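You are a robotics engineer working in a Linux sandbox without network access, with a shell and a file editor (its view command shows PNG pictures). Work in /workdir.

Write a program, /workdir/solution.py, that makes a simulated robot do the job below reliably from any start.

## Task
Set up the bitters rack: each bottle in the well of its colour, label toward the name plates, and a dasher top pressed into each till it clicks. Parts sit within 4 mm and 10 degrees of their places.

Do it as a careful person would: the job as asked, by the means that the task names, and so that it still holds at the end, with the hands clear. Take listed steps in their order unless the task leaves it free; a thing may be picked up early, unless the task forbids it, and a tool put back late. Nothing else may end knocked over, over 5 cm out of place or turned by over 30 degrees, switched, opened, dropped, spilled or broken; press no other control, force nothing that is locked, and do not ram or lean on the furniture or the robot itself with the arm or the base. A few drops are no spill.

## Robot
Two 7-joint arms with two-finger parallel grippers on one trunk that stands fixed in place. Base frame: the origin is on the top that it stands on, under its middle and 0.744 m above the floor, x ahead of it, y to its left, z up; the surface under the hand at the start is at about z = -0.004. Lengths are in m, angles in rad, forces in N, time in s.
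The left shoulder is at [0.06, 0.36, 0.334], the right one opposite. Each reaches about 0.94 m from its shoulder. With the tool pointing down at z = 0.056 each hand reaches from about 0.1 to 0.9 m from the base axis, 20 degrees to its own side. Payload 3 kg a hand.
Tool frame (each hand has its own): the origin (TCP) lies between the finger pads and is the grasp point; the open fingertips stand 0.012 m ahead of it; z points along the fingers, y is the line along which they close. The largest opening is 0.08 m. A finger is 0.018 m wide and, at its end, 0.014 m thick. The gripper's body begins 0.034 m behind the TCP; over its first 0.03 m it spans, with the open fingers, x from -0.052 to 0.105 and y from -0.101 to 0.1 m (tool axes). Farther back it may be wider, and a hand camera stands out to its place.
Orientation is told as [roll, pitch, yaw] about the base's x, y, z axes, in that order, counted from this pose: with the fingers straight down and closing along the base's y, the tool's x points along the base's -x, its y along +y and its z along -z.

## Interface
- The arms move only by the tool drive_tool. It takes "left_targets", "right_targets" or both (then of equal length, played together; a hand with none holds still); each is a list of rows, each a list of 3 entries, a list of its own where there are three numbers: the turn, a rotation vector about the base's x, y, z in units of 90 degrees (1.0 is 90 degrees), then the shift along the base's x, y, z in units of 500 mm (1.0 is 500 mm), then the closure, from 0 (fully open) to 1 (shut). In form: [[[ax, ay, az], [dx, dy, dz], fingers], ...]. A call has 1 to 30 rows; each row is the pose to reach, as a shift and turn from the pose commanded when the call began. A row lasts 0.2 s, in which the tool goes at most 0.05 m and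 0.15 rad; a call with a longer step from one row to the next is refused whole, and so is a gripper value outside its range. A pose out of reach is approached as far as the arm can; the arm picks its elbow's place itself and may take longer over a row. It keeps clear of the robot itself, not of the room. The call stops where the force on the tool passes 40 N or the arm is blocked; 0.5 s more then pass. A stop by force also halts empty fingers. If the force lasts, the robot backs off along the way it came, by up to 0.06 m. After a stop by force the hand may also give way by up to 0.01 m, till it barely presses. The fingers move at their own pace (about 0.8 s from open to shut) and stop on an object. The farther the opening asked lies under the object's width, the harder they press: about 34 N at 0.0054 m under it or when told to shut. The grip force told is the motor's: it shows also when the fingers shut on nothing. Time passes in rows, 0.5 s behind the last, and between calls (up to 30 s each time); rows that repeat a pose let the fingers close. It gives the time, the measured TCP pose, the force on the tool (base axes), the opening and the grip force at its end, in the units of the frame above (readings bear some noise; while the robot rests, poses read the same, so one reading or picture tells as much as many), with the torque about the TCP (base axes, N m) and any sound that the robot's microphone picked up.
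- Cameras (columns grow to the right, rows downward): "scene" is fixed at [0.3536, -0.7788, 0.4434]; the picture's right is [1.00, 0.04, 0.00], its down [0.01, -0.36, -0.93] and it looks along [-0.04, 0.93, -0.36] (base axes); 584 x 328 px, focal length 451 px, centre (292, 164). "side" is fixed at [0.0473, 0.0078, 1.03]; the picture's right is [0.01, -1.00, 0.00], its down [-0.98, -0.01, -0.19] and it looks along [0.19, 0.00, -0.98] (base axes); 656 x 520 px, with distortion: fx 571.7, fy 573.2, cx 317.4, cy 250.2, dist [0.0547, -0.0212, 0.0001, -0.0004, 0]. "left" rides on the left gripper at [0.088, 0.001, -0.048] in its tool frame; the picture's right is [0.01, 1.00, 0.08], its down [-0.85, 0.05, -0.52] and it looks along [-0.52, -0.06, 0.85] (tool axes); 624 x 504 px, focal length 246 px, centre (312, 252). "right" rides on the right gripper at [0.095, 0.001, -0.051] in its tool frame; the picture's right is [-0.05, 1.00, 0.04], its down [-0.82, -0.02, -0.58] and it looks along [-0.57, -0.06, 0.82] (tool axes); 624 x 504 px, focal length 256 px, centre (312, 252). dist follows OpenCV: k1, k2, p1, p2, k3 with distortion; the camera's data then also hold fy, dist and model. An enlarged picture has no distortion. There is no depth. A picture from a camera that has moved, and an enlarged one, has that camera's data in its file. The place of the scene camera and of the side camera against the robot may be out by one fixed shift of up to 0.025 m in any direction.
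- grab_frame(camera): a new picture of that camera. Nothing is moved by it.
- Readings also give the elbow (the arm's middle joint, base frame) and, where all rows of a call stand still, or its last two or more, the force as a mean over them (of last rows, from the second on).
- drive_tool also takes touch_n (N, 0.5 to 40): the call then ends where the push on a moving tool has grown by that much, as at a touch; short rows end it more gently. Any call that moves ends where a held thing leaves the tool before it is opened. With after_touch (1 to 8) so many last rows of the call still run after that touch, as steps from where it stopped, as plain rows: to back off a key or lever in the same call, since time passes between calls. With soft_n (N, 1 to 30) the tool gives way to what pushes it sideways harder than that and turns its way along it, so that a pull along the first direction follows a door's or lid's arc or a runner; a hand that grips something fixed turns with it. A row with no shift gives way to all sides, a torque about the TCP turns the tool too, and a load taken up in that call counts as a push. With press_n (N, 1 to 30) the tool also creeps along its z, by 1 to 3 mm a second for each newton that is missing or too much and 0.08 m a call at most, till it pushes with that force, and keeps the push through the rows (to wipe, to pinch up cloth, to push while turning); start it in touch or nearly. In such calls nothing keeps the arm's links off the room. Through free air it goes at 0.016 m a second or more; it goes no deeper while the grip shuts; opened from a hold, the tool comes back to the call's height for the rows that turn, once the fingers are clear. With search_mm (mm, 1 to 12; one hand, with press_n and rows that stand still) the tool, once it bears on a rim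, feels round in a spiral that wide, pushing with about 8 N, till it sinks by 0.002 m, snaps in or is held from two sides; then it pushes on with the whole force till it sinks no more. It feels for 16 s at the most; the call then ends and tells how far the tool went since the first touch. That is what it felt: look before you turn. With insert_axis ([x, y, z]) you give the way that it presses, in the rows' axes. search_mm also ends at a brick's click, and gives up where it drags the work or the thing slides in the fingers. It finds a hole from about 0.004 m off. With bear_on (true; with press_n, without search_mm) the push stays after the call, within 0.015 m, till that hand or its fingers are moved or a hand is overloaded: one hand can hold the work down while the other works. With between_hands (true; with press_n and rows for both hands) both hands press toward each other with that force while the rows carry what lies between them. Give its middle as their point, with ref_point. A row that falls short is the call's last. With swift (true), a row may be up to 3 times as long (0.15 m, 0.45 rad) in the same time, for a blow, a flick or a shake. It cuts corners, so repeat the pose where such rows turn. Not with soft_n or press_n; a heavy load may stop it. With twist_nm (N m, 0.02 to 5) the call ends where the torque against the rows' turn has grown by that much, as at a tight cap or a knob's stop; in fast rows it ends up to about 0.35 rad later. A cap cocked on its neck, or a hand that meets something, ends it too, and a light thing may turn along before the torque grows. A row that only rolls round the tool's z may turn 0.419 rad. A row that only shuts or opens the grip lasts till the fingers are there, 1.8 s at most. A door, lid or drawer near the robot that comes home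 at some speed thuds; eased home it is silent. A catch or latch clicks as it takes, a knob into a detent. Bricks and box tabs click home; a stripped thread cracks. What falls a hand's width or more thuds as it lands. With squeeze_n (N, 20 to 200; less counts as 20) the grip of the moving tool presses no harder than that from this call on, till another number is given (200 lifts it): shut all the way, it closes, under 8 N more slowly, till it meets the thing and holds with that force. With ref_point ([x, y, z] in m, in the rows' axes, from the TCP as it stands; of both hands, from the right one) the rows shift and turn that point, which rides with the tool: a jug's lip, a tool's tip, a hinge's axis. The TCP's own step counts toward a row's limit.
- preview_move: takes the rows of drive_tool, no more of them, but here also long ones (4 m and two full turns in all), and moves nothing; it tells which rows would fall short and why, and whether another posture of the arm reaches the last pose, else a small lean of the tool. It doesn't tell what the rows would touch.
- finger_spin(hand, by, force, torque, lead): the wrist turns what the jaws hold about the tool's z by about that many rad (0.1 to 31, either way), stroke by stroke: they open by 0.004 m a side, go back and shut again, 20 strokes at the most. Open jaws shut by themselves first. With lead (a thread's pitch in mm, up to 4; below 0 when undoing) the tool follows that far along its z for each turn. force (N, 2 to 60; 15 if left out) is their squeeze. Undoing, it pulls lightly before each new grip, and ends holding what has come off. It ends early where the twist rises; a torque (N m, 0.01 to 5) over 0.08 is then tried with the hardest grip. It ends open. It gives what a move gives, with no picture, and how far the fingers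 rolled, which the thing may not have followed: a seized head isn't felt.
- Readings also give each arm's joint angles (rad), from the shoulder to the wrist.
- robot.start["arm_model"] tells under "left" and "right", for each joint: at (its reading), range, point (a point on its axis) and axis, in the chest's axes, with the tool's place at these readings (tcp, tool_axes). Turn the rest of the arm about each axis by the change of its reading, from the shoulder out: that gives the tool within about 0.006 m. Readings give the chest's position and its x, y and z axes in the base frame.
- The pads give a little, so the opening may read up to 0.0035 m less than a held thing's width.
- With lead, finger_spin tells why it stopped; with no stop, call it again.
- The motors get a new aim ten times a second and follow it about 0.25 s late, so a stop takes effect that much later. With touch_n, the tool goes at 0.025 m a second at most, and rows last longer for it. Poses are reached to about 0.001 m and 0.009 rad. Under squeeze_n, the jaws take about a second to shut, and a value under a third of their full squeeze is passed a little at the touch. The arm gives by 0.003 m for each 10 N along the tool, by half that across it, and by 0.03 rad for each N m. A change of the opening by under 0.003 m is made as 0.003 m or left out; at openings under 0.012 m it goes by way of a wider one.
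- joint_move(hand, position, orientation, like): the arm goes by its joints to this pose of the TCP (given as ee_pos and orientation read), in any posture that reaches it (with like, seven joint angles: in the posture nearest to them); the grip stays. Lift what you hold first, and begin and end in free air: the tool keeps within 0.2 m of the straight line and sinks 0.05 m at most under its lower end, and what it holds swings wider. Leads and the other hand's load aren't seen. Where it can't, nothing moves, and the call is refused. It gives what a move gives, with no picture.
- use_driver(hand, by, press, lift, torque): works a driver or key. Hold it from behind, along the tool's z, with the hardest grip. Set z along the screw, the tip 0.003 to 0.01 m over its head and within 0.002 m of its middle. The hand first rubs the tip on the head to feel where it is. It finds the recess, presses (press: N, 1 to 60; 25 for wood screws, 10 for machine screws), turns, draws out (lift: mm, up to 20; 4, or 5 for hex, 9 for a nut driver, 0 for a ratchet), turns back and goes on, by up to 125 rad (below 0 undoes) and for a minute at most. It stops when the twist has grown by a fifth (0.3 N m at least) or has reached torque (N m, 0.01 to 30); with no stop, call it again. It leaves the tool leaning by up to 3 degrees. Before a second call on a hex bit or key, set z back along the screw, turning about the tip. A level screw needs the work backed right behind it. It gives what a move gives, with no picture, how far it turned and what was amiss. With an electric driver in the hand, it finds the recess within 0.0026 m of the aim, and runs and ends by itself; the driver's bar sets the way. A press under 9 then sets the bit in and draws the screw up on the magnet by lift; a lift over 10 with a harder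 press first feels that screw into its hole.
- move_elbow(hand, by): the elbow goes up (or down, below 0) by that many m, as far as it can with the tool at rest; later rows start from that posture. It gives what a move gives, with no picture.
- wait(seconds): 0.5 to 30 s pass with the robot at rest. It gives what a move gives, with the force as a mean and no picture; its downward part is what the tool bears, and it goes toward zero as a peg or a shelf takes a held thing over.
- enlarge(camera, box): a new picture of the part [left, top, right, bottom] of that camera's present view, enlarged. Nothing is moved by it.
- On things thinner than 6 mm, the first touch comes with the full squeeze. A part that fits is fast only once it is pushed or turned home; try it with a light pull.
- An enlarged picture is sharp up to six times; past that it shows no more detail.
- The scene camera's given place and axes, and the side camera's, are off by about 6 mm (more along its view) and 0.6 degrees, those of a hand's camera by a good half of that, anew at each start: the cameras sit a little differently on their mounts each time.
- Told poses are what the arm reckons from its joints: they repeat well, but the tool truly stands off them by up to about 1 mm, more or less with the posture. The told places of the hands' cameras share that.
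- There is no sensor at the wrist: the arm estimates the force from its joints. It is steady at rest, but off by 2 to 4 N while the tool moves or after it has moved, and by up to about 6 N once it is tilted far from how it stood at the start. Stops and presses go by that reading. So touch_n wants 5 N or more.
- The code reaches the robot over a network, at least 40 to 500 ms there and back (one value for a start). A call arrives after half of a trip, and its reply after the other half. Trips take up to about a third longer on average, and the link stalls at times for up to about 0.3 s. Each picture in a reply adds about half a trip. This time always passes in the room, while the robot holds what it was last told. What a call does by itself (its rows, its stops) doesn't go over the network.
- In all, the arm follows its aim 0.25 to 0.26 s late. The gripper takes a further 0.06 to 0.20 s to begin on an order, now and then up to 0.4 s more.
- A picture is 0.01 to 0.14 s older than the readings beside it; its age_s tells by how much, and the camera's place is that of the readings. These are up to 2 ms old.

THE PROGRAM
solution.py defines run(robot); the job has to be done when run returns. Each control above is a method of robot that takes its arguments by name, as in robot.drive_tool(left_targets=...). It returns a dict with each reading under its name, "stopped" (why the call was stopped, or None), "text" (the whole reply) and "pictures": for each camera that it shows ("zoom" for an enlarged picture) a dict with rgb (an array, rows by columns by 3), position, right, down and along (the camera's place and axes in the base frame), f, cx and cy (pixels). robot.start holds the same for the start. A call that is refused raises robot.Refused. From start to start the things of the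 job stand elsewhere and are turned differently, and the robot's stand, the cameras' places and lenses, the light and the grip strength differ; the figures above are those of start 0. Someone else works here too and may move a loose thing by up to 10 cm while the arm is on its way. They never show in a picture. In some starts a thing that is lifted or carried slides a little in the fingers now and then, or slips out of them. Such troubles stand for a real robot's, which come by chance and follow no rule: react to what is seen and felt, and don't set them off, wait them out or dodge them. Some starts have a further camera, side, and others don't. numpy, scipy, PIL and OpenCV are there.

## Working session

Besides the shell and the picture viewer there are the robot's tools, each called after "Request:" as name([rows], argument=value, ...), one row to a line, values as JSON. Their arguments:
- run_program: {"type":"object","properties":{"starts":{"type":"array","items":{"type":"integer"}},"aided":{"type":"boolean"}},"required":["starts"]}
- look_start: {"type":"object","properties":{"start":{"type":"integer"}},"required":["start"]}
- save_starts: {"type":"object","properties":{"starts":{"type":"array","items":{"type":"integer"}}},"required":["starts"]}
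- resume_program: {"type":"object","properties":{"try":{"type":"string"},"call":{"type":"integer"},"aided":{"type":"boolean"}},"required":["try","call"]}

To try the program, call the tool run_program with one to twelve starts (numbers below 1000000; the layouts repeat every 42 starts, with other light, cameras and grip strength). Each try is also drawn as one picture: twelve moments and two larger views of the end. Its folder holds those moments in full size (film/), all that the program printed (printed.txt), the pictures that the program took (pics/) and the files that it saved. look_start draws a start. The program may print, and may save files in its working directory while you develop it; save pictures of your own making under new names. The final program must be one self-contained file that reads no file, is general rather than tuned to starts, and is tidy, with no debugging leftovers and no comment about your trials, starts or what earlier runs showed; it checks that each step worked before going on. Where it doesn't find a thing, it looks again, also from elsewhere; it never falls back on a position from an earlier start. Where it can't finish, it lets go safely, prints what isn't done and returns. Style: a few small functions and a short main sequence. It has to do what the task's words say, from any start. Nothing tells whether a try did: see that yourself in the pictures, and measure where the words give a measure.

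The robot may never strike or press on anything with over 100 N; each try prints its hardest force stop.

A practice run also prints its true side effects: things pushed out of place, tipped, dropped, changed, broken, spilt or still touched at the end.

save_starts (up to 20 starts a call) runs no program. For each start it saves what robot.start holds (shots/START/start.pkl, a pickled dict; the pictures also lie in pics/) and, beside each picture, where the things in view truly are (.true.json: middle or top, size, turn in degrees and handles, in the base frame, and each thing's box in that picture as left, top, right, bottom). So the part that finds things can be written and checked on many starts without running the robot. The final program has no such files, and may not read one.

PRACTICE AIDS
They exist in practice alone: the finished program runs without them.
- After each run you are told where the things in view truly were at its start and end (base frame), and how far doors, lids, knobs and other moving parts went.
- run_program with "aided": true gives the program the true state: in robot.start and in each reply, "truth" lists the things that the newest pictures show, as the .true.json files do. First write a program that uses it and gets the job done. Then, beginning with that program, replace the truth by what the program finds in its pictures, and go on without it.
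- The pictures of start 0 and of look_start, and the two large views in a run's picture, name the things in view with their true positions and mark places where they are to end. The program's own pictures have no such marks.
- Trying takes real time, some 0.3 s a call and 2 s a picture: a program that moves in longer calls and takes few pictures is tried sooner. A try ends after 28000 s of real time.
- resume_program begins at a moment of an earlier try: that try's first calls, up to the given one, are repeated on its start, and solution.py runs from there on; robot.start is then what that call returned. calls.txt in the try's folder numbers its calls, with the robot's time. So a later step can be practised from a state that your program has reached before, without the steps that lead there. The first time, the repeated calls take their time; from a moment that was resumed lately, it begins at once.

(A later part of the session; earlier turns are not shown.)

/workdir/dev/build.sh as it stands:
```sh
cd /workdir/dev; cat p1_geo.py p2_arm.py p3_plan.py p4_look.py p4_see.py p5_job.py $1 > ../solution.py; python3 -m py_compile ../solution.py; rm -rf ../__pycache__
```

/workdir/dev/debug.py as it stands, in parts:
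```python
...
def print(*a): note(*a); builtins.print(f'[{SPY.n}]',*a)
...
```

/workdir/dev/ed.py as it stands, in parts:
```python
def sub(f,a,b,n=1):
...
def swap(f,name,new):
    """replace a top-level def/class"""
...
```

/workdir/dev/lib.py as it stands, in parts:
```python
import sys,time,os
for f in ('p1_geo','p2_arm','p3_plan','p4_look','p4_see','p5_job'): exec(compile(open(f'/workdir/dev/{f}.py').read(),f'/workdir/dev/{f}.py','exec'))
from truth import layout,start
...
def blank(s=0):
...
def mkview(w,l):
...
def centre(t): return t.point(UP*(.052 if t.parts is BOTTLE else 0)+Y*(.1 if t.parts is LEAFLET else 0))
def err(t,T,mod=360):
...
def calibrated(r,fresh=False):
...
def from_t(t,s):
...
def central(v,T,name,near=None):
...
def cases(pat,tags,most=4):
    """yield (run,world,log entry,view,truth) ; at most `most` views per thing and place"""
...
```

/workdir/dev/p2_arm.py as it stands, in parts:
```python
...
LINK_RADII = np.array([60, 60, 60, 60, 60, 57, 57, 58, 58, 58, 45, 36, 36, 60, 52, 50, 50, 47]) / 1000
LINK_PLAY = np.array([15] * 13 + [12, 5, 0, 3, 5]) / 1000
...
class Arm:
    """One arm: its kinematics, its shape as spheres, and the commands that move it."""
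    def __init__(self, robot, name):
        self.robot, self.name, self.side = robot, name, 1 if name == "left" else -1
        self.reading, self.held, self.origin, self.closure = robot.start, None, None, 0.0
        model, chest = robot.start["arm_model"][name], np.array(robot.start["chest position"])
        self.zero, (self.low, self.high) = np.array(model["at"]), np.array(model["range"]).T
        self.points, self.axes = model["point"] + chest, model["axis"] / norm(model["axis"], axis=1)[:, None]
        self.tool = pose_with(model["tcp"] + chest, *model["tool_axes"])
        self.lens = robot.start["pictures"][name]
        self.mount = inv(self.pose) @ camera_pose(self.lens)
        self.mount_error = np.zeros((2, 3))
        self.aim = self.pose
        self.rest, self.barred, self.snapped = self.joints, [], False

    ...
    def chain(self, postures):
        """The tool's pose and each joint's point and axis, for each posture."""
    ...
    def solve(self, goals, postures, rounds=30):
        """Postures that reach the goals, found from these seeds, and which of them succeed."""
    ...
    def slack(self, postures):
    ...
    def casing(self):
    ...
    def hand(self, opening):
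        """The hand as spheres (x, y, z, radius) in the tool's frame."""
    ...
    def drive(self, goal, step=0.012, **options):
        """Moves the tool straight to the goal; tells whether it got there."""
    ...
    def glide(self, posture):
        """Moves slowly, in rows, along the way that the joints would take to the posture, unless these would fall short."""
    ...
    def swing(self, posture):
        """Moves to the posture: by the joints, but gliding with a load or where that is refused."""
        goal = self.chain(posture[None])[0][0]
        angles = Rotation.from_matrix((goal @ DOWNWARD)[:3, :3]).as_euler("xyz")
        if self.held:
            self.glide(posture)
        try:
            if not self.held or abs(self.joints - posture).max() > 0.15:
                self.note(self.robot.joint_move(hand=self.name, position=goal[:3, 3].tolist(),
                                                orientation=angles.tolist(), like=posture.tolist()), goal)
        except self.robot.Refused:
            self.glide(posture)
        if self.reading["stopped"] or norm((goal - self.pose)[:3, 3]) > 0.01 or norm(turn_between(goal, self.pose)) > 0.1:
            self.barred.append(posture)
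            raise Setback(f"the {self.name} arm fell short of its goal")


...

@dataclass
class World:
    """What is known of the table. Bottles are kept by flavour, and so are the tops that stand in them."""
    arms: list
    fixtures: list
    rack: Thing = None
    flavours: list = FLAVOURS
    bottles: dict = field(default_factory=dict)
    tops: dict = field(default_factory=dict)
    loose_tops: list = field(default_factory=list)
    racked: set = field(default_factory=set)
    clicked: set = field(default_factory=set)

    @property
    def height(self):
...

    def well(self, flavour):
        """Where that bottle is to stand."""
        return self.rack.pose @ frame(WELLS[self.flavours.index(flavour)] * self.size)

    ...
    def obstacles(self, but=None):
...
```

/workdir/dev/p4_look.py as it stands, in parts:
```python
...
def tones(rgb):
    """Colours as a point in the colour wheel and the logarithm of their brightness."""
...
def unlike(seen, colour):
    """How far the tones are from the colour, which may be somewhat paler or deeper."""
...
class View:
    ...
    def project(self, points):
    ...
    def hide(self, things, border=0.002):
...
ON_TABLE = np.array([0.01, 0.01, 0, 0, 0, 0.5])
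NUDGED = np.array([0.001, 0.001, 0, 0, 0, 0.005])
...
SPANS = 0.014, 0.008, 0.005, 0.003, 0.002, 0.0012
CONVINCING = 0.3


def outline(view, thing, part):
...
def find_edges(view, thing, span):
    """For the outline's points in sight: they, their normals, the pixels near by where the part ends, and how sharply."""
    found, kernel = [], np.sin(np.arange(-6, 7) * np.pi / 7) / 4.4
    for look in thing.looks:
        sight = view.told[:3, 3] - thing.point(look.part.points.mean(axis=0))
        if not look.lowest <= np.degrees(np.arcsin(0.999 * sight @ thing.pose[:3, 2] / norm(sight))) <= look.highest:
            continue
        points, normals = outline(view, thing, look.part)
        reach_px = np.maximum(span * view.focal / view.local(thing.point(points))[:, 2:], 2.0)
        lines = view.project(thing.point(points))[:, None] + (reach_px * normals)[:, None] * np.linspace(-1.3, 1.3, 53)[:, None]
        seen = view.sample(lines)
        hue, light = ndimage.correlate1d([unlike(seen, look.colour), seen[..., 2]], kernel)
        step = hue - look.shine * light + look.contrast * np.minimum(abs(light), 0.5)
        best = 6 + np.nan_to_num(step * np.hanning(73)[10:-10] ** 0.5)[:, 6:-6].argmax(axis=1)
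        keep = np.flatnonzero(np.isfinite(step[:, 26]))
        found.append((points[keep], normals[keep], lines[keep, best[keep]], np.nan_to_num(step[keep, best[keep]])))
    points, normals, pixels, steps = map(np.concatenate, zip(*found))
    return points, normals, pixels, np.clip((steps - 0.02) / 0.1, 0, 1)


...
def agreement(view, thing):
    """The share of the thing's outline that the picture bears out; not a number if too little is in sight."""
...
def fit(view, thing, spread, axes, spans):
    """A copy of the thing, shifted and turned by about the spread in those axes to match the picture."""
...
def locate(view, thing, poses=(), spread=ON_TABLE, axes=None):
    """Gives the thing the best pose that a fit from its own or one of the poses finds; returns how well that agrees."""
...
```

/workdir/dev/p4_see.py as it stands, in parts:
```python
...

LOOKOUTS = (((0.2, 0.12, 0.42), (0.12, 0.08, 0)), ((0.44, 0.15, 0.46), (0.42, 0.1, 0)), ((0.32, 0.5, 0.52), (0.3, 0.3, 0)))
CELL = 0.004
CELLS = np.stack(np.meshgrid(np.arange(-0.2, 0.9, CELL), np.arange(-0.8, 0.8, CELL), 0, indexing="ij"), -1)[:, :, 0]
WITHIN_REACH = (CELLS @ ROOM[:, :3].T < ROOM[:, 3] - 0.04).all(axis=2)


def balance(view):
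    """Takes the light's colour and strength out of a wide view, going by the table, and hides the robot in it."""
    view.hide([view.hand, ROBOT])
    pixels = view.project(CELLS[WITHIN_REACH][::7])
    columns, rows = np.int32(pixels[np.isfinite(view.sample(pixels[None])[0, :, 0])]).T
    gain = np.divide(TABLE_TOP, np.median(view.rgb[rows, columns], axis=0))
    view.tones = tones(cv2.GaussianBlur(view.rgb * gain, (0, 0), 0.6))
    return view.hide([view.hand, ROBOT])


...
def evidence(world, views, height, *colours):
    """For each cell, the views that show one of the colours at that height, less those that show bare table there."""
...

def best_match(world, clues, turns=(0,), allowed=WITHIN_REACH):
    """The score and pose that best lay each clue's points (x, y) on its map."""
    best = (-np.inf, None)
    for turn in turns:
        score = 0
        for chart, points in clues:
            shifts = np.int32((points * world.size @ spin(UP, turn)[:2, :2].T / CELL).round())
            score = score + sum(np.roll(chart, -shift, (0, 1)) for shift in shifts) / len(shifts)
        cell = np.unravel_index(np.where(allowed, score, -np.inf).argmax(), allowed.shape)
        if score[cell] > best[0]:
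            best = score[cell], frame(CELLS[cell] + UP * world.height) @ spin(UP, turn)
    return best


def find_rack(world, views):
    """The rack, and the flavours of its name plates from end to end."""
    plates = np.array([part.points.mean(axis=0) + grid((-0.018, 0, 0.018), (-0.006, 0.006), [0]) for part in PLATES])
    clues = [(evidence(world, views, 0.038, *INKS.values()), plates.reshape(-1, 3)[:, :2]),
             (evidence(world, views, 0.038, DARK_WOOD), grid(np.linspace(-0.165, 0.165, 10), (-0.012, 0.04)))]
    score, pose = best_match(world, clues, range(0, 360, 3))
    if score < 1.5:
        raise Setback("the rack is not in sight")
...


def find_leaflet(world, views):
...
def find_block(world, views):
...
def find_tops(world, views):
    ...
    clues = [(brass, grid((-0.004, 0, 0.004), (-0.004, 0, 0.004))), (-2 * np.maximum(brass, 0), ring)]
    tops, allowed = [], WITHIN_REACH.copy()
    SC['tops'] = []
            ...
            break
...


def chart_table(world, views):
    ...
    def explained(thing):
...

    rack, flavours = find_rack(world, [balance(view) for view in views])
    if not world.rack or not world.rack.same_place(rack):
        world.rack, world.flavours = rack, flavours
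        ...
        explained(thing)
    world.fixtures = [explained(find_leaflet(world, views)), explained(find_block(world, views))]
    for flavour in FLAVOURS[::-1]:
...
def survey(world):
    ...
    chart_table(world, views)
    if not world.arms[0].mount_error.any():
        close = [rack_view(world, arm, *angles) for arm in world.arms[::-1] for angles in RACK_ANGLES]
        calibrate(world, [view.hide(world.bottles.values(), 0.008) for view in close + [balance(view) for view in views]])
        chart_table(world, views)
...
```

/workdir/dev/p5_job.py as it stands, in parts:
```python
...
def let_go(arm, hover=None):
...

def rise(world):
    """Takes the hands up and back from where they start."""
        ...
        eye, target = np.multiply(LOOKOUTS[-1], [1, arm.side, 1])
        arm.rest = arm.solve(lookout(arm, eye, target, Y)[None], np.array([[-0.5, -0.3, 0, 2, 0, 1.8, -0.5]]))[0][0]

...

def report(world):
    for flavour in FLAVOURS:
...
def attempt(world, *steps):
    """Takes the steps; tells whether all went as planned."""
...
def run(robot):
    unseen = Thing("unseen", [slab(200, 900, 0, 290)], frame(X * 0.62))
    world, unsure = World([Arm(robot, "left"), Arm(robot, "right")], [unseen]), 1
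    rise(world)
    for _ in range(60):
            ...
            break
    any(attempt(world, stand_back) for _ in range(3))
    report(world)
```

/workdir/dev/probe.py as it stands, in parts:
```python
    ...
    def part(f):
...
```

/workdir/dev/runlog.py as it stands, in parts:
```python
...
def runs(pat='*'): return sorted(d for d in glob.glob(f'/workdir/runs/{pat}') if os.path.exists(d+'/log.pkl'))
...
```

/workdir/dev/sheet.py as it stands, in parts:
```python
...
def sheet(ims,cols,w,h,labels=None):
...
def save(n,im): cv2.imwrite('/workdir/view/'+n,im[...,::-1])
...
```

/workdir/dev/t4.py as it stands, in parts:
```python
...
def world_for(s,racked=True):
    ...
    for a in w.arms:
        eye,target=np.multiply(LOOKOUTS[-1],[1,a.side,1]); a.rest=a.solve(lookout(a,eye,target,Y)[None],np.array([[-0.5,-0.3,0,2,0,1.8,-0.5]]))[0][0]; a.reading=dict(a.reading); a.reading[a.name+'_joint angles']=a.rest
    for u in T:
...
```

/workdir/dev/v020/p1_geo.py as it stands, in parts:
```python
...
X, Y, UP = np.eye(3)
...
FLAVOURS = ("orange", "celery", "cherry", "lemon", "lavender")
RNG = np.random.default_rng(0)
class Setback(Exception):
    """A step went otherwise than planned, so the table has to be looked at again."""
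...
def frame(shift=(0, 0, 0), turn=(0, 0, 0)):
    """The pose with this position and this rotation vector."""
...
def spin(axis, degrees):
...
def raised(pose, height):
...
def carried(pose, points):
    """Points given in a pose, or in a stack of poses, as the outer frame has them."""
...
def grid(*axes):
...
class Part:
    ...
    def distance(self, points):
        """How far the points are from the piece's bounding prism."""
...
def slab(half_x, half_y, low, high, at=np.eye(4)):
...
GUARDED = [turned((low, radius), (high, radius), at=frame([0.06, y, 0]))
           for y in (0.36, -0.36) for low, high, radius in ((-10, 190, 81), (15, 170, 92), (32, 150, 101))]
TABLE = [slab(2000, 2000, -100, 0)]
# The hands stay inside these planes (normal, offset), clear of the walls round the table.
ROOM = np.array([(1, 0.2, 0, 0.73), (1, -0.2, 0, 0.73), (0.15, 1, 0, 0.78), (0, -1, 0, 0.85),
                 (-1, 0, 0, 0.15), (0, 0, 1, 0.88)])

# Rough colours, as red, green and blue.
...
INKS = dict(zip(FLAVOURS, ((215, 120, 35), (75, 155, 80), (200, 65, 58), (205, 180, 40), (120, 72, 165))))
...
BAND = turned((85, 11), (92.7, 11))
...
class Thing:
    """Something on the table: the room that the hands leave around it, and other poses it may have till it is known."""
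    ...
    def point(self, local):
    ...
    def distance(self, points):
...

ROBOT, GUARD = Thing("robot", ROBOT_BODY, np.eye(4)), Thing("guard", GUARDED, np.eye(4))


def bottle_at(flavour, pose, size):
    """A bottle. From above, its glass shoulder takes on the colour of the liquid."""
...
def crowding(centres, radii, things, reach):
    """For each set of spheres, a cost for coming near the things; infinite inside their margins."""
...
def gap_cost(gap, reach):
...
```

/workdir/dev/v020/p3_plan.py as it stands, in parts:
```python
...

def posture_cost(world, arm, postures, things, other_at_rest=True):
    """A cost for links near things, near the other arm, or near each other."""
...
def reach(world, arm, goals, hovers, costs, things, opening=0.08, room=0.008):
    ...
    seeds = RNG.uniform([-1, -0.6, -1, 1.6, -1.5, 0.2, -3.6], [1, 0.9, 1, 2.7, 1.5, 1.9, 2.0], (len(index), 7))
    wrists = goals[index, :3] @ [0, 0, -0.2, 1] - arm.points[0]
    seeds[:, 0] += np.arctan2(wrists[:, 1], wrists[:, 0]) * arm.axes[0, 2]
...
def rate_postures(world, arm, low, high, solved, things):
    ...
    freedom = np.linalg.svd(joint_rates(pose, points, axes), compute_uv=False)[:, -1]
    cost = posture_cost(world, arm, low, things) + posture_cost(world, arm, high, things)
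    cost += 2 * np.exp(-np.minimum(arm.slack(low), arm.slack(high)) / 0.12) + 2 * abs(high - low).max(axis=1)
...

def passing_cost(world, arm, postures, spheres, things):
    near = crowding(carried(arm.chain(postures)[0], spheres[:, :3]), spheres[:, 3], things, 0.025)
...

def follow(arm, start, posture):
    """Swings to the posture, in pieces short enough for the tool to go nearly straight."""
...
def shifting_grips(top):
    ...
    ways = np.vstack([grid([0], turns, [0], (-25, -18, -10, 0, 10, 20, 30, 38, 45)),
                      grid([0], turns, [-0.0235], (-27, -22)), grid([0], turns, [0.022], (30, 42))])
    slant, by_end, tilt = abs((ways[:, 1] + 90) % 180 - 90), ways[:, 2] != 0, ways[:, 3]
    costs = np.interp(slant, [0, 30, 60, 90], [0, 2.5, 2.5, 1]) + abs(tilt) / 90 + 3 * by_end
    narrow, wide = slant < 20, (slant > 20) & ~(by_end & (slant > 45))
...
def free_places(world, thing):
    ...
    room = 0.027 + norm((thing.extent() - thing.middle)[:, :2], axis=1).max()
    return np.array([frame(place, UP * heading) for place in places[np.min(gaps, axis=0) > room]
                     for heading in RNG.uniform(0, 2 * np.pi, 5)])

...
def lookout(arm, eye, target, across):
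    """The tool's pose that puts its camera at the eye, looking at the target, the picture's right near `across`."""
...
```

View /workdir/view/a.jpg

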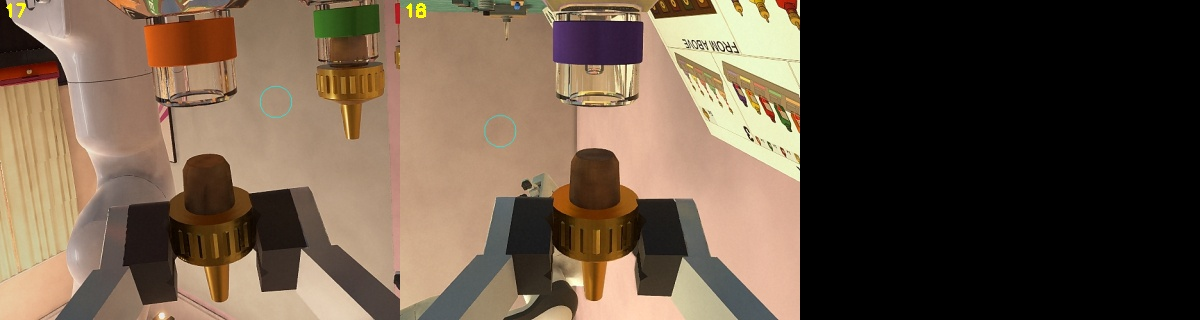

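```bash
cd /workdir/dev; cat ed.py; mkdir -p v021; cp p?_*.py debug.py v021/; cat > /tmp/e.py <<'E'
import sys; sys.path.insert(0,'/workdir/dev')
from ed import *
sub('p1_geo.py','''TABLE = [slab(2000, 2000, -100, 0)]
# The hands stay inside these planes (normal, offset), clear of the walls round the table.
ROOM = np.array([(1, 0.2, 0, 0.73), (1, -0.2, 0, 0.73), (0.15, 1, 0, 0.78), (0, -1, 0, 0.85),
                 (-1, 0, 0, 0.15), (0, 0, 1, 0.88)])
''','''OUT_OF_SIGHT = [slab(100, 2000, 0, 2000, frame(X * -0.33)), slab(2000, 2000, 900, 2000)]
# The table stands in a corner of the room, with a wall behind it and one to its left.
TABLE, TABLE_HALF = [slab(2000, 2000, -100, 0)], np.array([0.438, 0.672])
WALLS = [slab(500, 2000, 0, 2000, frame(X * 0.95)), slab(2000, 500, 0, 2000, frame(Y * 1.34))]
''')
sub('p1_geo.py','Thing("guard", GUARDED, np.eye(4))','Thing("guard", GUARDED + OUT_OF_SIGHT, np.eye(4))')
sub('p1_geo.py','''def bottle_at(''','''def walls_at(table_pose):
    return Thing("walls", WALLS, table_pose, margin=0.025)


def bottle_at(''')
sub('p2_arm.py','''    rack: Thing = None
''','''    table_pose: np.ndarray = None
    rack: Thing = None
''')
sub('p2_arm.py','''    def well(self, flavour):''','''    def on_table(self, points, border=0.0):
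        return (abs(carried(inv(self.table_pose), points)[..., :2]) < TABLE_HALF - border).all(axis=-1)

    def well(self, flavour):''')
sub('p2_arm.py','self.rest, self.barred, self.snapped = self.joints, [], False','self.rest, self.trail, self.barred, self.snapped = self.joints, [], [], False')
sub('p2_arm.py','''        if self.held:
            self.glide(posture)
        try:''','''        self.trail.append(self.joints)
        if self.held:
            self.glide(posture)
        try:''')
swap('p3_plan.py','posture_cost','''def link_gaps(world, arm, postures, things, other_at_rest=True):
    """For each posture, the room that its links have to spare: from the other arm, from each other and from each thing."""
    pose, links = arm.links(postures)
    other = next(each for each in world.arms if each is not arm)
    other_pose, other_links = other.links((other.rest if other_at_rest else other.joints)[None])
    mine = np.concatenate([links, carried(pose, arm.casing()[:, :3])], 1)
    theirs = np.concatenate([other_links, carried(other_pose, other.casing()[:, :3])], 1)
    radii = np.r_[LINK_RADII, arm.casing()[:, 3]]

    def gap(first, spheres, second):
        apart = norm(mine[:, first, None] - spheres[:, None, second], axis=3)
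        return (apart - radii[first, None] - radii[second]).min(axis=(1, 2))

    return np.transpose([
        gap(slice(4, None), theirs, slice(None)) - 0.04,
        np.minimum(gap(slice(13, None), mine, slice(0, 5)) - 0.015, gap(slice(18, None), mine, slice(7, 13)) - 0.005),
        *[(thing.distance(links) - LINK_RADII - LINK_PLAY)[:, 4:].min(axis=1) - thing.margin for thing in things]])


def posture_cost(arm, postures, gaps):
    """A cost for narrow gaps, and for being like a posture that has given trouble."""
    return (4 * gap_cost(gaps[:, 0], 0.035) + gap_cost(gaps[:, 1], 0.015) + gap_cost(gaps[:, 2:], 0.025).sum(axis=1)
            + sum(5 * np.exp(-norm(postures - barred, axis=1) / 0.3) for barred in arm.barred))
''')
sub('p3_plan.py','''    cost = posture_cost(world, arm, low, things) + posture_cost(world, arm, high, things)''','''    cost = sum(posture_cost(arm, each, link_gaps(world, arm, each, things)) for each in (low, high))''')
sub('p3_plan.py','''    wrists = goals[index, :3]''','''    seeds[1::5, 4:] = seeds[1::5, 4:] * [1, -0.4, 1] + [np.pi, 0, np.pi]
    wrists = goals[index, :3]''')
s=open('/workdir/dev/p3_plan.py').read()
a=s.index('def passing_cost'); b=s.index('def follow(')
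s=s[:a]+'''def passing_cost(world, arm, ends):
    """A function that rates postures on the way between the ends. They may come as near things as the ends do."""
    spheres = arm.hand(arm.width)
    if arm.held:
        load = arm.held.point(np.vstack([part.points[::3] for part in arm.held.parts]))
        spheres = np.vstack([spheres, np.c_[load, np.full(len(load), 0.004)]])
    at_ends = carried(arm.chain(ends)[0], spheres[:, :3])
    things = [replace(thing, margin=min(thing.margin, (thing.distance(at_ends) - spheres[:, 3]).min() - 0.001))
              for thing in world.obstacles()]
    leeway = np.maximum(0.003 - link_gaps(world, arm, ends, things, False).min(axis=0), 0)

    def rate(postures):
        near = crowding(carried(arm.chain(postures)[0], spheres[:, :3]), spheres[:, 3], things, 0.025)
        return 12 * near + 3 * posture_cost(arm, postures, link_gaps(world, arm, postures, things, False) + leeway)

    return rate


def leg_cost(start, end, rate):
    """What a straight move of the joints costs: its length, weighted by how near it passes things."""
    length = abs(end - start).max()
    return 0.3 + length * (1 + rate(np.linspace(start, end, int(length / 0.06) + 4)[1:-1]).mean())


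def route(world, arm, goal):
    """Postures that lead clear of everything to the goal: over raised ones and, if need be, earlier and random ones."""
    ends = np.array([arm.joints, goal])
    nodes, rate, costs = list(ends), passing_cost(world, arm, ends), np.zeros((80, 80))
    for height in (0.06, 0.14, 0.26):
        postures, solved = arm.solve(raised(arm.chain(ends)[0], height), ends, rounds=14)
        nodes += list(postures[solved])
    for earlier in (arm.trail[-3:] + [arm.rest], [], [], []):
        for i, j in zip(*np.triu_indices(len(nodes), 1)):
            costs[i, j] = costs[i, j] or leg_cost(nodes[i], nodes[j], rate)
        total, before = dijkstra(costs, directed=False, indices=0, return_predecessors=True)
        if np.isfinite(total[1]):
            path = [1]
            while before[path[0]] != 0:
                path.insert(0, before[path[0]])
            return [nodes[k] for k in path]
        nodes += earlier
        for bias, scatter in (([1, 1, 1], 0.4), ([6, 0.3, 1], 0.2), ([0.3, 6, 1], 0.2)):
            spare = RNG.dirichlet(bias, 100) @ [*ends, arm.rest] + RNG.normal(0, scatter, (100, 7))
            spare = spare[arm.slack(spare) > 0.05]
            nodes += list(spare[np.argsort(rate(spare))[:4]])
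    arm.barred.append(goal)
    raise Setback(f"the {arm.name} arm has no clear way")


'''+s[b:]
open('/workdir/dev/p3_plan.py','w').write(s)
sub('p3_plan.py','grid([0], turns, [-0.0235], (-27, -22))','grid([0], turns, (-0.0275, -0.0235), (-27, -24.5, -22))')
sub('p3_plan.py','+ abs(tilt) / 90 + 3 * by_end','+ abs(tilt) / 90 + (ways[:, 2] / 0.0135) ** 2')
sub('p3_plan.py','''places[np.min(gaps, axis=0) > room]
''','''places[(np.min(gaps, axis=0) > room) & world.on_table(places, 0.15)]
''')
sub('p4_see.py','((0.32, 0.5, 0.52), (0.3, 0.3, 0))','((0.36, 0.42, 0.52), (0.3, 0.3, 0))')
sub('p4_see.py','''WITHIN_REACH = (CELLS @ ROOM[:, :3].T < ROOM[:, 3] - 0.04).all(axis=2)
''','''AHEAD = (abs(CELLS[..., :2] - [0.33, 0]) < [0.3, 0.55]).all(axis=2)
''')
sub('p4_see.py','CELLS[WITHIN_REACH][::7]','CELLS[AHEAD][::7]')
sub('p4_see.py','''def best_match(world, clues, turns=(0,), allowed=WITHIN_REACH):
    """The score and pose that best lay each clue's points (x, y) on its map."""
    best = (-np.inf, None)
''','''def best_match(world, clues, turns=(0,), allowed=True):
    """The score and pose on the table that best lay each clue's points (x, y) on its map."""
    best, allowed = (-np.inf, None), allowed & (AHEAD if world.table_pose is None else world.on_table(CELLS, 0.02))
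''')
sub('p4_see.py','''def find_rack(''','''def find_table(world, views):
    def rim(half):
        return np.vstack([grid(np.linspace(-0.75, 0.75, 7), (-1, 1)), grid((-1, 1), np.linspace(-0.95, 0.95, 12))]) * half

    bare = np.minimum(evidence(world, views, 0), 1)
    return best_match(world, [(bare, rim(TABLE_HALF - 0.012)), (-bare, rim(TABLE_HALF + 0.012))], range(-20, 21))[1]


def find_rack(''')
sub('p4_see.py','tops, allowed = [], WITHIN_REACH.copy()','tops, allowed = [], True')
sub('p4_see.py','''    rack, flavours = find_rack(world, [balance(view) for view in views])
''','''    views = [balance(view) for view in views]
    if not world.rack:
        world.table_pose = find_table(world, views)
    rack, flavours = find_rack(world, views)
''')
sub('p4_see.py','''world.fixtures = [explained(find_leaflet(world, views)), explained(find_block(world, views))]''','''world.fixtures = [walls_at(world.table_pose), explained(find_leaflet(world, views)), explained(find_block(world, views))]''')
sub('p4_see.py','''    if not world.arms[0].mount_error.any():
''','''    if not world.arms[0].mount_error.any():
        widen_rests(world)
''')
sub('p3_plan.py','''@dataclass
class Grips:''','''def widen_rests(world):
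    """Turns each arm's rest outward, out of the other one's way, as far as the walls allow."""
    for arm in world.arms:
        rests = grid(np.linspace(0, -0.9, 10), *arm.rest[1:, None])
        arm.rest = rests[(posture_cost(arm, rests, link_gaps(world, arm, rests, world.fixtures)) + rests[:, 0]).argmin()]


@dataclass
class Grips:''')
sub('p5_job.py','''    unseen = Thing("unseen", [slab(200, 900, 0, 290)], frame(X * 0.62))
    world, unsure = World([Arm(robot, "left"), Arm(robot, "right")], [unseen]), 1
''','''    world, unsure = World([Arm(robot, "left"), Arm(robot, "right")], unseen_things()), 1
''')
sub('p5_job.py','''def rise(world):''','''def unseen_things():
    """Where the leaflet and the walls may stand, for all that is known before the first look."""
    walls = [walls_at(frame([0.38, -0.2, 0]) @ spin(UP, turn)) for turn in (-14, 14)]
    return walls + [Thing("leaflet", [slab(200, 900, 0, 290)], frame(X * 0.62))]


def rise(world):''')
sub('p5_job.py','[[-0.5, -0.3, 0, 2, 0, 1.8, -0.5]]','[[-0.1, -0.3, 0, 2, 0, 1.8, -0.1]]')
sub('p5_job.py','''def report(world):''','''def put_down(world):
    """Sets what the hands still hold on whatever is right below it."""
    for arm in world.arms:
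        if arm.held:
            arm.drive(raised(arm.aim, world.height - arm.aim[2, 3]), step=0.005, touch_n=7)
            let_go(arm)


def report(world):''')
sub('p5_job.py','''    any(attempt(world, stand_back) for _ in range(3))
''','''    if not any(attempt(world, stand_back) for _ in range(3)):
        attempt(world, put_down, stand_back)
''')
sub('t4.py',"[[-0.5,-0.3,0,2,0,1.8,-0.5]]))[0][0]; a.reading=dict(a.reading); a.reading[a.name+'_joint angles']=a.rest","""[[-0.1,-0.3,0,2,0,1.8,-0.1]]))[0][0]
    f=f'/workdir/dev/tables/{s%42}.pkl'; w.table_pose=pickle.load(open(f,'rb')) if os.path.exists(f) else frame([.35,0,0]); w.fixtures=[walls_at(w.table_pose)]; widen_rests(w)
    for a in w.arms: a.reading=dict(a.reading); a.reading[a.name+'_joint angles']=a.rest""")
E
python3 /tmp/e.py; mkdir -p tables; cat > u6.py <<'E'
from t4 import *
ims=[];lab=[];seen=set()
for r in runs('02*')+runs('01[5-9]*'):
    s=int(r.split('start')[1])%42
    if s in seen: continue
    seen.add(s)
    w=blank(s); L=log(r); V=[balance(mkview(w,l)) for l in [l for l in L if l['tag']=='survey'][:6]]
    t0=time.time(); P=find_table(w,V); t0=time.time()-t0; pickle.dump(P,open(f'tables/{s}.pkl','wb')); b=np.minimum(evidence(w,V,0),1)
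    im=np.uint8(np.dstack([b]*3)*200); c=carried(P,np.c_[np.array([[1,1],[1,-1],[-1,-1],[-1,1]])*TABLE_HALF,[0]*4])
    cv2.polylines(im,[np.int32((c[:,1::-1]+[.8,.2])/CELL)],True,(255,0,0),2)
    w=world_for(s); g=link_gaps(w,w.arms[0],w.arms[0].rest[None],w.fixtures[:1])[0,2]
    print(s,'%.1fs'%t0,[a.rest[0].round(1).item() for a in w.arms],round(g*1000),end=' | ')
    ims.append(im[::-1,::-1].copy()); lab.append(s)
save('a.jpg',sheet(ims,8,195,134,lab))
for s in range(0,12,3):
  w=blank(s); w.fixtures=unseen_things()
  for a in w.arms:
    eye,target=np.multiply(LOOKOUTS[-1],[1,a.side,1]); a.rest=a.solve(lookout(a,eye,target,Y)[None],np.array([[-0.1,-0.3,0,2,0,1.8,-0.1]]))[0][0]
  print(w.arms[0].rest,link_gaps(w,w.arms[0],w.arms[0].rest[None],w.obstacles())*1000)
E
OMP_NUM_THREADS=1 python3 u6.py
```

```text
def sub(f,a,b,n=1):
    s=open(f).read(); assert s.count(a)==n,(f,a,s.count(a)); open(f,'w').write(s.replace(a,b))
def swap(f,name,new):
    """replace a top-level def/class"""
    import re
    s=open(f).read(); m=re.search(r'^(def|class) '+name+r'\b.*?(?=^\n\n\S|\Z)',s,re.S|re.M); assert m,name
    tail=s[m.end():]; open(f,'w').write(s[:m.start()]+(new.strip('\n')+'\n'+(tail or '\n\n') if new else tail[2:]))
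13 0.2s [-0.7, -0.9] 63 | 14 0.2s [-0.9, -0.9] 145 | 15 0.2s [-0.6, -0.9] 53 | 16 0.2s [-0.9, -0.9] 151 | 17 0.3s [-0.2, -0.9] 57 | 18 0.2s [-0.9, -0.9] 114 | 19 0.2s [-0.9, -0.9] 192 | 20 0.3s [-0.7, -0.9] 58 | 21 0.3s [-0.6, -0.9] 69 | 22 0.3s [-0.4, -0.9] 71 | 23 0.3s [-0.5, -0.9] 61 | 24 0.3s [0.0, -0.9] 71 | 25 0.2s [-0.9, -0.9] 202 | 26 0.2s [-0.7, -0.9] 66 | 27 0.2s [-0.9, -0.9] 129 | 28 0.2s [-0.4, -0.9] 57 | 29 0.2s [-0.7, -0.9] 60 | 30 0.2s [-0.2, -0.9] 81 | 31 0.2s [-0.9, -0.9] 80 | 32 0.2s [-0.9, -0.9] 77 | 0 0.2s [-0.8, -0.9] 59 | 1 0.2s [-0.9, -0.9] 162 | 10 0.2s [-0.5, -0.9] 58 | 11 0.2s [-0.6, -0.9] 52 | 12 0.2s [-0.9, -0.9] 60 | 2 0.2s [-0.8, -0.9] 65 | 4 0.2s [-0.3, -0.9] 78 | 5 0.2s [-0.6, -0.9] 56 | 6 0.2s [-0.8, -0.9] 48 | 7 0.2s [-0.6, -0.9] 48 | 8 0.2s [-0.9, -0.9] 153 | 9 0.2s [-0.9, -0.9] 172 | [-0.11 -0.29 -0.05  2.07  0.05  1.86 -0.21] [[466.68  80.14  62.82  62.02 210.07 211.93  94.53 493.77]]
[-0.12 -0.25 -0.08  2.05  0.12  1.95 -0.21] [[468.17  76.29  40.09  60.99 196.92 214.95  95.93 488.92]]
[-0.11 -0.3  -0.07  2.08  0.12  1.87 -0.24] [[466.56  81.86  55.68  60.02 207.39 212.09  94.74 493.93]]
[-0.13 -0.24 -0.07  2.06  0.13  1.93 -0.13] [[471.47  73.06  39.96  61.81 192.92 215.24  96.72 484.92]]
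```

View /workdir/view/a.jpg

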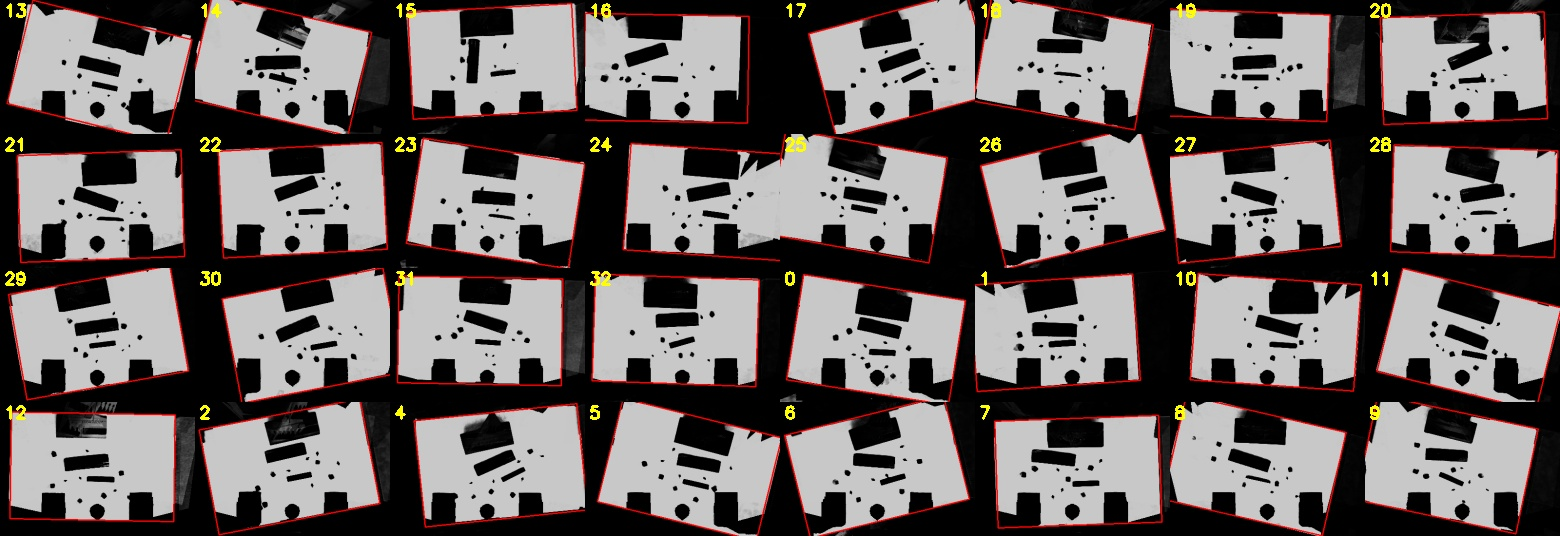

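```bash
cd /workdir/dev; cat > u10.py <<'E'
from lib import *
R=[];N=[]
for r in runs('02*'):
    w,L=calibrated(r)
    for l in L:
        if len(l['fits'])!=3 or 'bottle' not in l['fits'][2][0]: continue
        name,p0,p1,sc=l['fits'][2]; v=mkview(w,l); b=bottle_at(name.split()[0],p0,w.size); u=central(None,l['truth'],name.split()[0],centre(b))
        px=np.int32(v.project(b.point(BAND.points.mean(axis=0)+(BAND.points-BAND.points.mean(axis=0))/2))); px=np.clip(px,0,[623,503]); col=np.median(v.rgb[px[:,1],px[:,0]],axis=0)
        row=[]
        for look in (b.looks[-1],replace(b.looks[-1],contrast=.25),replace(b.looks[-1],colour=col),replace(b.looks[-1],colour=col,contrast=.15)):
            t=replace(b,looks=[look]); s=locate(v,t,spread=NUDGED,axes=v.told); d=(centre(t)-u['centre'])*1000 if u else np.full(3,np.nan); row.append([s,d@v.told[:3,0]])
        R.append(row); N.append((r[-2:],l['call'],name,col))
R=np.array(R); print(len(R)); print('score min/5%/med',np.percentile(R[...,0],[0,5,50],axis=0)); print('lateral rms/max',np.nanstd(R[...,1],axis=0),np.nanmax(abs(R[...,1]),axis=0))
for k in np.argsort(R[:,2,0])[:4]: print(N[k],R[k,:,0])
for f in FLAVOURS: print(f,INKS[f],np.median([n[3]/n[3].max()*max(INKS[f]) for n in N if f in n[2]],axis=0))
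E
OMP_NUM_THREADS=1 timeout 570 python3 u10.py
```

```text
60
score min/5%/med [[0.19 0.42 0.58 0.62]
 [0.34 0.46 0.65 0.66]
 [0.69 0.71 0.72 0.72]]
lateral rms/max [0.52 0.52 0.5  0.5 ] [1.12 1.16 1.15 1.15]
('27', 286, 'cherry bottle', array([120.5,  17.5,  17. ])) [0.65 0.59 0.58 0.62]
('21', 365, 'lavender bottle', array([41., 24., 49.])) [0.62 0.62 0.62 0.62]
('22', 317, 'lemon bottle', array([145., 110.,  20.])) [0.46 0.66 0.63 0.69]
('32', 317, 'orange bottle', array([170.5,  65. ,   9.5])) [0.6  0.64 0.66 0.63]
orange (215, 120, 35) [215.    84.67  21.97]
celery (75, 155, 80) [ 96.21 155.    55.97]
cherry (200, 65, 58) [200.    44.19  33.71]
lemon (205, 180, 40) [205.   135.07  21.68]
lavender (120, 72, 165) [141.39  80.48 165.  ]
```

```bash
cd /workdir/dev; python3 - <<'E'
import glob,re,collections,numpy as np
S=collections.defaultdict(list)
for f in sorted(glob.glob('/workdir/runs/02[01]*/events.txt')):
    last={}
    for l in open(f):
        m=re.match(r'\[(\d+)\] locate (\S+) (\w+ bottle|top|rack) (\S+)',l)
        if m:
            k=(m[2],m[3].split()[-1]); key=(k,m[1]); last[key]=max(last.get(key,0),float(m[4]) if m[4]!='nan' else 0)
    for (k,c),v in last.items(): S[k].append((v,f.split('start')[1][:2]+':'+c))
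for k,v in S.items(): v.sort(); print(k,len(v),'med',v[len(v)//2][0],' '.join('%.2f@%s'%x for x in v[:9]))
E
cat ../runs/02[01]*/events.txt | grep Setback | sed 's/^\[[0-9]*\] //; s/orange\|celery\|cherry\|lemon\|lavender//' | sort | uniq -c | sort -rn
```

```text
('top', 'top') 274 med 0.77 0.17@30:156 0.17@30:158 0.18@22:58 0.19@30:166 0.20@30:162 0.20@30:164 0.20@30:286 0.22@30:160 0.28@30:284
('bottle', 'bottle') 330 med 0.69 0.32@32:87 0.38@28:555 0.41@28:416 0.44@27:100 0.44@32:89 0.45@32:197 0.46@28:254 0.46@28:484 0.47@24:222
('re_bottle', 'bottle') 111 med 0.68 0.35@28:268 0.47@24:230 0.53@17:232 0.53@23:265 0.53@32:207 0.55@31:199 0.56@25:215 0.57@14:215 0.58@16:260
('put_rack', 'rack') 103 med 0.92 0.00@13:136 0.00@14:163 0.00@21:218 0.00@27:249 0.65@32:76 0.66@21:113 0.67@29:83 0.70@28:187 0.72@13:207
('held_bottle', 'bottle') 42 med 0.65 0.40@20:196 0.50@16:296 0.51@17:299 0.53@17:110 0.55@13:276 0.55@18:81 0.57@14:196 0.57@14:78 0.58@14:224
('re_top', 'top') 162 med 0.77 0.00@16:307 0.00@19:94 0.00@21:232 0.00@25:420 0.00@30:449 0.50@32:486 0.57@16:420 0.58@26:507 0.59@28:659
('held_top', 'top') 101 med 0.74 0.43@29:353 0.44@32:520 0.46@28:588 0.46@32:317 0.47@26:368 0.51@27:379 0.53@30:496 0.55@27:332 0.55@27:434
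('held_top', 'bottle') 162 med 0.65 0.20@28:517 0.21@28:381 0.21@28:448 0.35@28:588 0.42@28:286 0.46@22:317 0.46@28:125 0.47@23:239 0.47@27:132
('put_top', 'top') 96 med 0.74 0.26@32:322 0.41@30:501 0.42@29:358 0.43@32:525 0.47@21:370 0.47@28:593 0.55@27:337 0.55@27:384 0.57@17:416
('press_top', 'top') 186 med 0.69 0.44@23:594 0.44@23:598 0.52@18:417 0.53@19:462 0.53@19:466 0.55@32:626 0.56@17:504 0.56@27:509 0.57@18:420
     13 Setback: the left arm has no clear way.
      9 Setback: the top left the fingers.
      9 Setback: no further top is in sight and within reach.
      8 Setback: the left arm fell short of its goal.
      6 Setback: the top is not where it was.
      3 Setback: the  bottle left the fingers.
      3 Setback: the  bottle is not where it was.
      3 Setback: the  bottle did not go down all the way.
      1 Setback: the top did not go down all the way.
      1 Setback: the fingers did not get round the top.
```

```bash
cd /workdir/dev; OMP_NUM_THREADS=1 python3 pic.py 4 390 21/32:322,87,317 21/28:555,268,416 21/30:501,156,284 21/27:100 21/23:594 21/29:353; cat e2.py | head -40
```

```text
from lib import *
ims=[];R={};ink=[]
for r,w,l,v,u in cases(sys.argv[1],sys.argv[2]):
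    tag=l['tag']; t=from_t(u,w.size); j=frame(np.r_[RNG.normal(0,.003,2),0]); t0=time.time(); true=t.pose.copy()
    if 'bottle' in tag and u['tilt']>45: continue
    if tag in('bottle','top','re_bottle'): t.pose[2,3]=w.height+(.011*w.size if tag=='top' else 0)
    if not tag.startswith('held'): v.hide([v.hand]+v.others)
    if tag=='bottle':
        t.pose=j@t.pose@spin(UP,RNG.uniform(-15,15)); sc=locate(v,t,[t.pose@spin(UP,k) for k in (30,-30)])
    elif tag=='top': t.pose=j@t.pose; sc=locate(v,t,[lying(t.place,np.radians(k)) for k in range(0,360,45)])
    elif tag.startswith('held'):
        t.pose=l['guess']; P=v.arm.pose; sc=locate(v.hide([v.hand],0) if 'bottle' in tag else v,t,[P@spin(Y,k)@inv(P)@t.pose for k in (-7,7)],spread=IN_HAND,axes=P)
    else: t.pose=j@t.pose@spin(UP,RNG.normal(0,3)); sc=locate(v,t)
    e=np.r_[err(t,[u],90 if 'bottle' in tag else 360),(centre(t)[2]-u['centre'][2])*1000,np.degrees(np.arccos(min(1,t.pose[2,2])))-u['tilt'],sc,time.time()-t0]; R.setdefault(tag,[]).append(e)
    bad=max(abs(e[:2]).max()/2,abs(e[2])/3 if t.parts is BOTTLE else 0,.4/max(np.nan_to_num(sc),.1),abs(e[4])/2)
    ims.append((bad,draw(v,[t]),r[-7:]+' '+str(l['call'])+str(e[:6].round(1)))); ims=sorted(ims,key=lambda k:-k[0])[:8]
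for k,e in R.items(): print(k,len(e),'med|e|',np.nanmedian(np.abs(e),0),'p90',np.nanpercentile(np.abs(e),90,0)[:5],'max',np.nanmax(np.abs(e),0)[:5],'mean',np.nanmean(e,0)[:5],'minscore',np.sort(np.array(e)[:,5])[:5])
save('a.jpg',sheet([i[1] for i in ims],4,420,339,[i[2][4:] for i in ims]))
```

View /workdir/view/a.jpg

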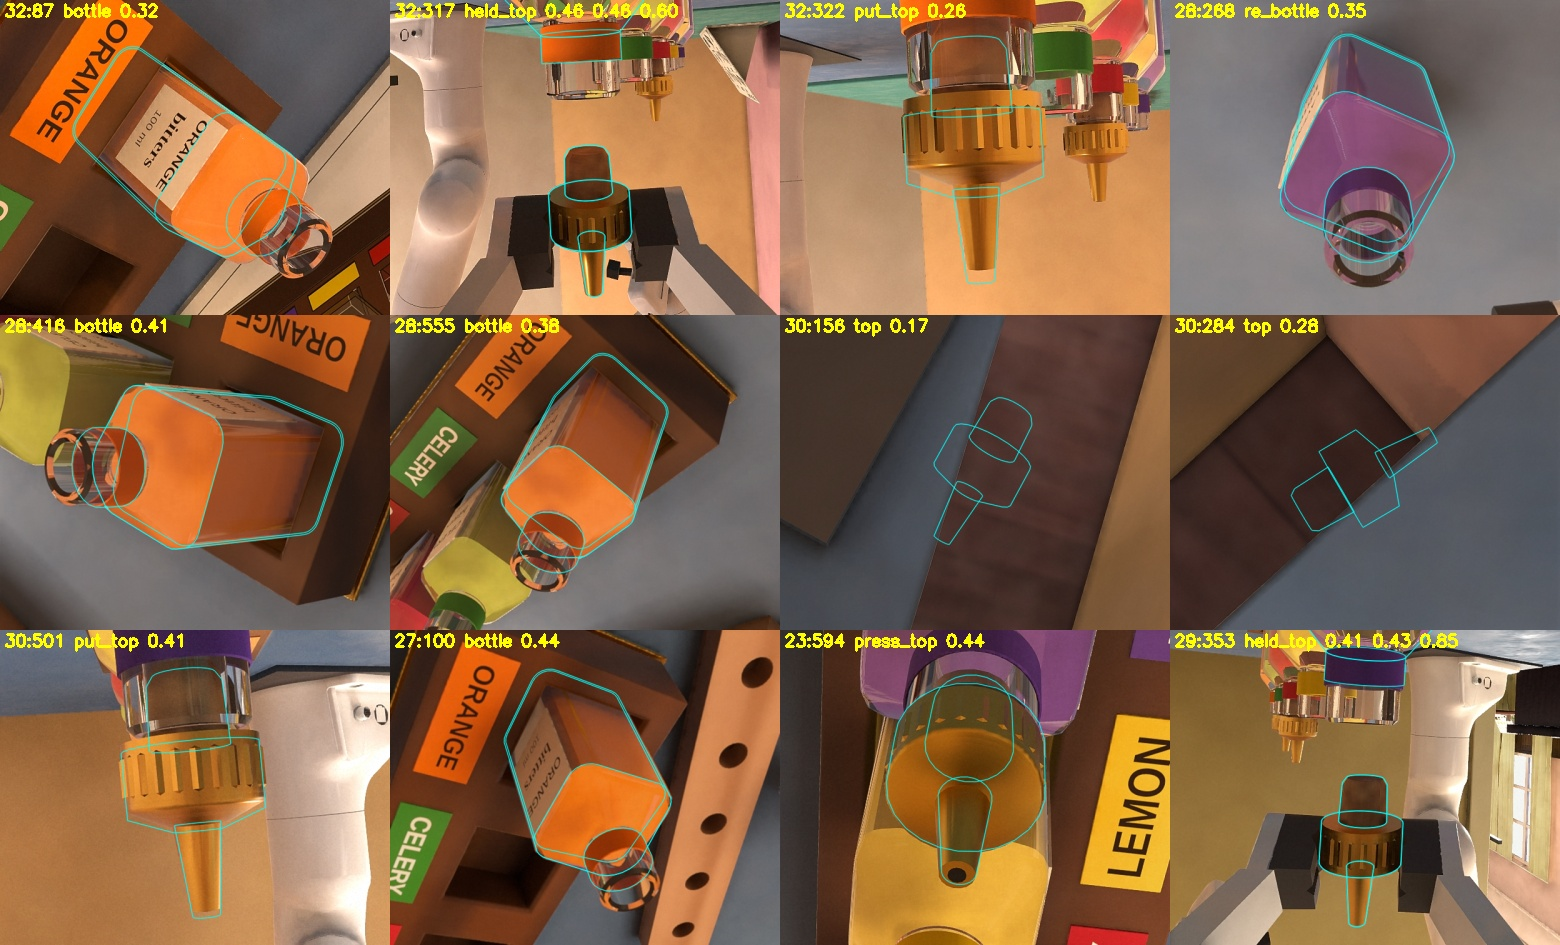

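```bash
cd /workdir/dev; cat > /tmp/e.py <<'E'
import sys; sys.path.insert(0,'/workdir/dev')
from ed import *
swap('p4_look.py','unlike','''def unlike(seen, colour, cast=0.0):
    """How far the tones are from the colour under that cast; it may be somewhat paler or deeper."""
    hue = tones(colour)[:2] + cast
    depth = np.clip(seen[..., :2] @ hue / (hue @ hue), 0.85, 1.3)
    return norm(seen[..., :2] - depth[..., None] * hue, axis=-1)


def cast_of(seen, colour):
    """The slight colour cast that best explains why the colour shows as these tones."""
    seen = seen[np.isfinite(seen[..., 0])]
    cast = np.median(seen - tones(colour), axis=0)[:2] if len(seen) else np.zeros(2)
    return cast / max(1, norm(cast) / CAST[0])
''')
sub('p4_look.py','''ndimage.correlate1d([unlike(seen, look.colour), seen[..., 2]], kernel)''','''ndimage.correlate1d([unlike(seen, look.colour, cast_of(seen[:, 10:20:3], look.colour)), seen[..., 2]], kernel)''')
sub('p4_look.py','CONVINCING = 0.3\n','CONVINCING = 0.3\nCAST=[0.15]\n')
E
python3 /tmp/e.py; cat > u11.py <<'E'
from lib import *
R={};cnt={}
for r,w,l,v,u in cases(sys.argv[1],'bottle,re_bottle,top,re_top,put_top,press_top',1):
    tag=l['tag']; sc0=l['fits'][0][3] if l['fits'] else 1; cnt[tag]=cnt.get(tag,0)+1
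    if not (sc0<.55 or cnt[tag]%5==0): continue
    t0=from_t(u,w.size); j=frame(np.r_[RNG.normal(0,.002 if tag[0]!='p' else .001,2),0]); v.hide([v.hand]+v.others); row=[]
    if tag[0]=='p': t0.looks=t0.looks[1:]
    for c in (1e-6,.1,.2):
        CAST[0]=c; t=replace(t0,pose=j@t0.pose); sc=locate(v,t,spread=NUDGED if tag[0]=='p' else ON_TABLE); e=err(t,[u],90)
        f=replace(t0,pose=frame(v.told[:3,0]*(.03 if 'top' in tag else .045))@t0.pose); fs=agreement(v,fit(v,f,NUDGED/3,frame(f.place),SPANS[3:]))
        row.append([sc,norm(e[:2]),abs(e[2])*('bottle' in tag),fs])
    R.setdefault(tag,[]).append(row)
pickle.dump(R,open('/tmp/R'+sys.argv[2],'wb'))
E
(OMP_NUM_THREADS=1 timeout 570 python3 u11.py 020,021_start3 a & OMP_NUM_THREADS=1 timeout 570 python3 u11.py 021_start2 b; wait); python3 - <<'E'
import pickle,numpy as np
np.set_printoptions(precision=2,suppress=True,linewidth=200)
A,B=[pickle.load(open('/tmp/R'+k,'rb')) for k in 'ab']
for k in A:
    R=np.array(A[k]+B[k]); P=lambda i,p:np.nanpercentile(R[...,i],p,axis=0)
    print(k,len(R),'score min',P(0,0),'10%',P(0,10),'| err med',P(1,50),'max',P(1,100),'| yaw max',P(2,100),'| false 90%',P(3,90))
E
```

```text
top 32 score min [0.22 0.22 0.25] 10% [0.25 0.26 0.26] | err med [1.17 1.16 1.16] max [6.57 6.59 8.41] | yaw max [0. 0. 0.] | false 90% [0.03 0.04 0.04]
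bottle 52 score min [0.45 0.49 0.51] 10% [0.5  0.54 0.55] | err med [0.63 0.63 0.63] max [2.66 2.66 2.7 ] | yaw max [2.32 2.4  2.6 ] | false 90% [0.09 0.09 0.1 ]
re_bottle 24 score min [0.35 0.37 0.43] 10% [0.53 0.56 0.57] | err med [0.63 0.63 0.63] max [2.18 2.19 2.2 ] | yaw max [1.01 0.96 1.06] | false 90% [0.06 0.06 0.08]
re_top 31 score min [0.26 0.26 0.25] 10% [0.28 0.27 0.29] | err med [1.61 1.36 1.36] max [6.36 4.89 6.26] | yaw max [0. 0. 0.] | false 90% [0.09 0.09 0.11]
put_top 25 score min [0.27 0.59 0.58] 10% [0.42 0.64 0.65] | err med [1.23 1.1  1.17] max [2.52 2.51 2.53] | yaw max [0. 0. 0.] | false 90% [0.23 0.22 0.22]
press_top 29 score min [0.49 0.47 0.47] 10% [0.52 0.54 0.54] | err med [0.79 0.78 0.78] max [1.41 1.46 1.45] | yaw max [0. 0. 0.] | false 90% [0.18 0.18 0.19]
```

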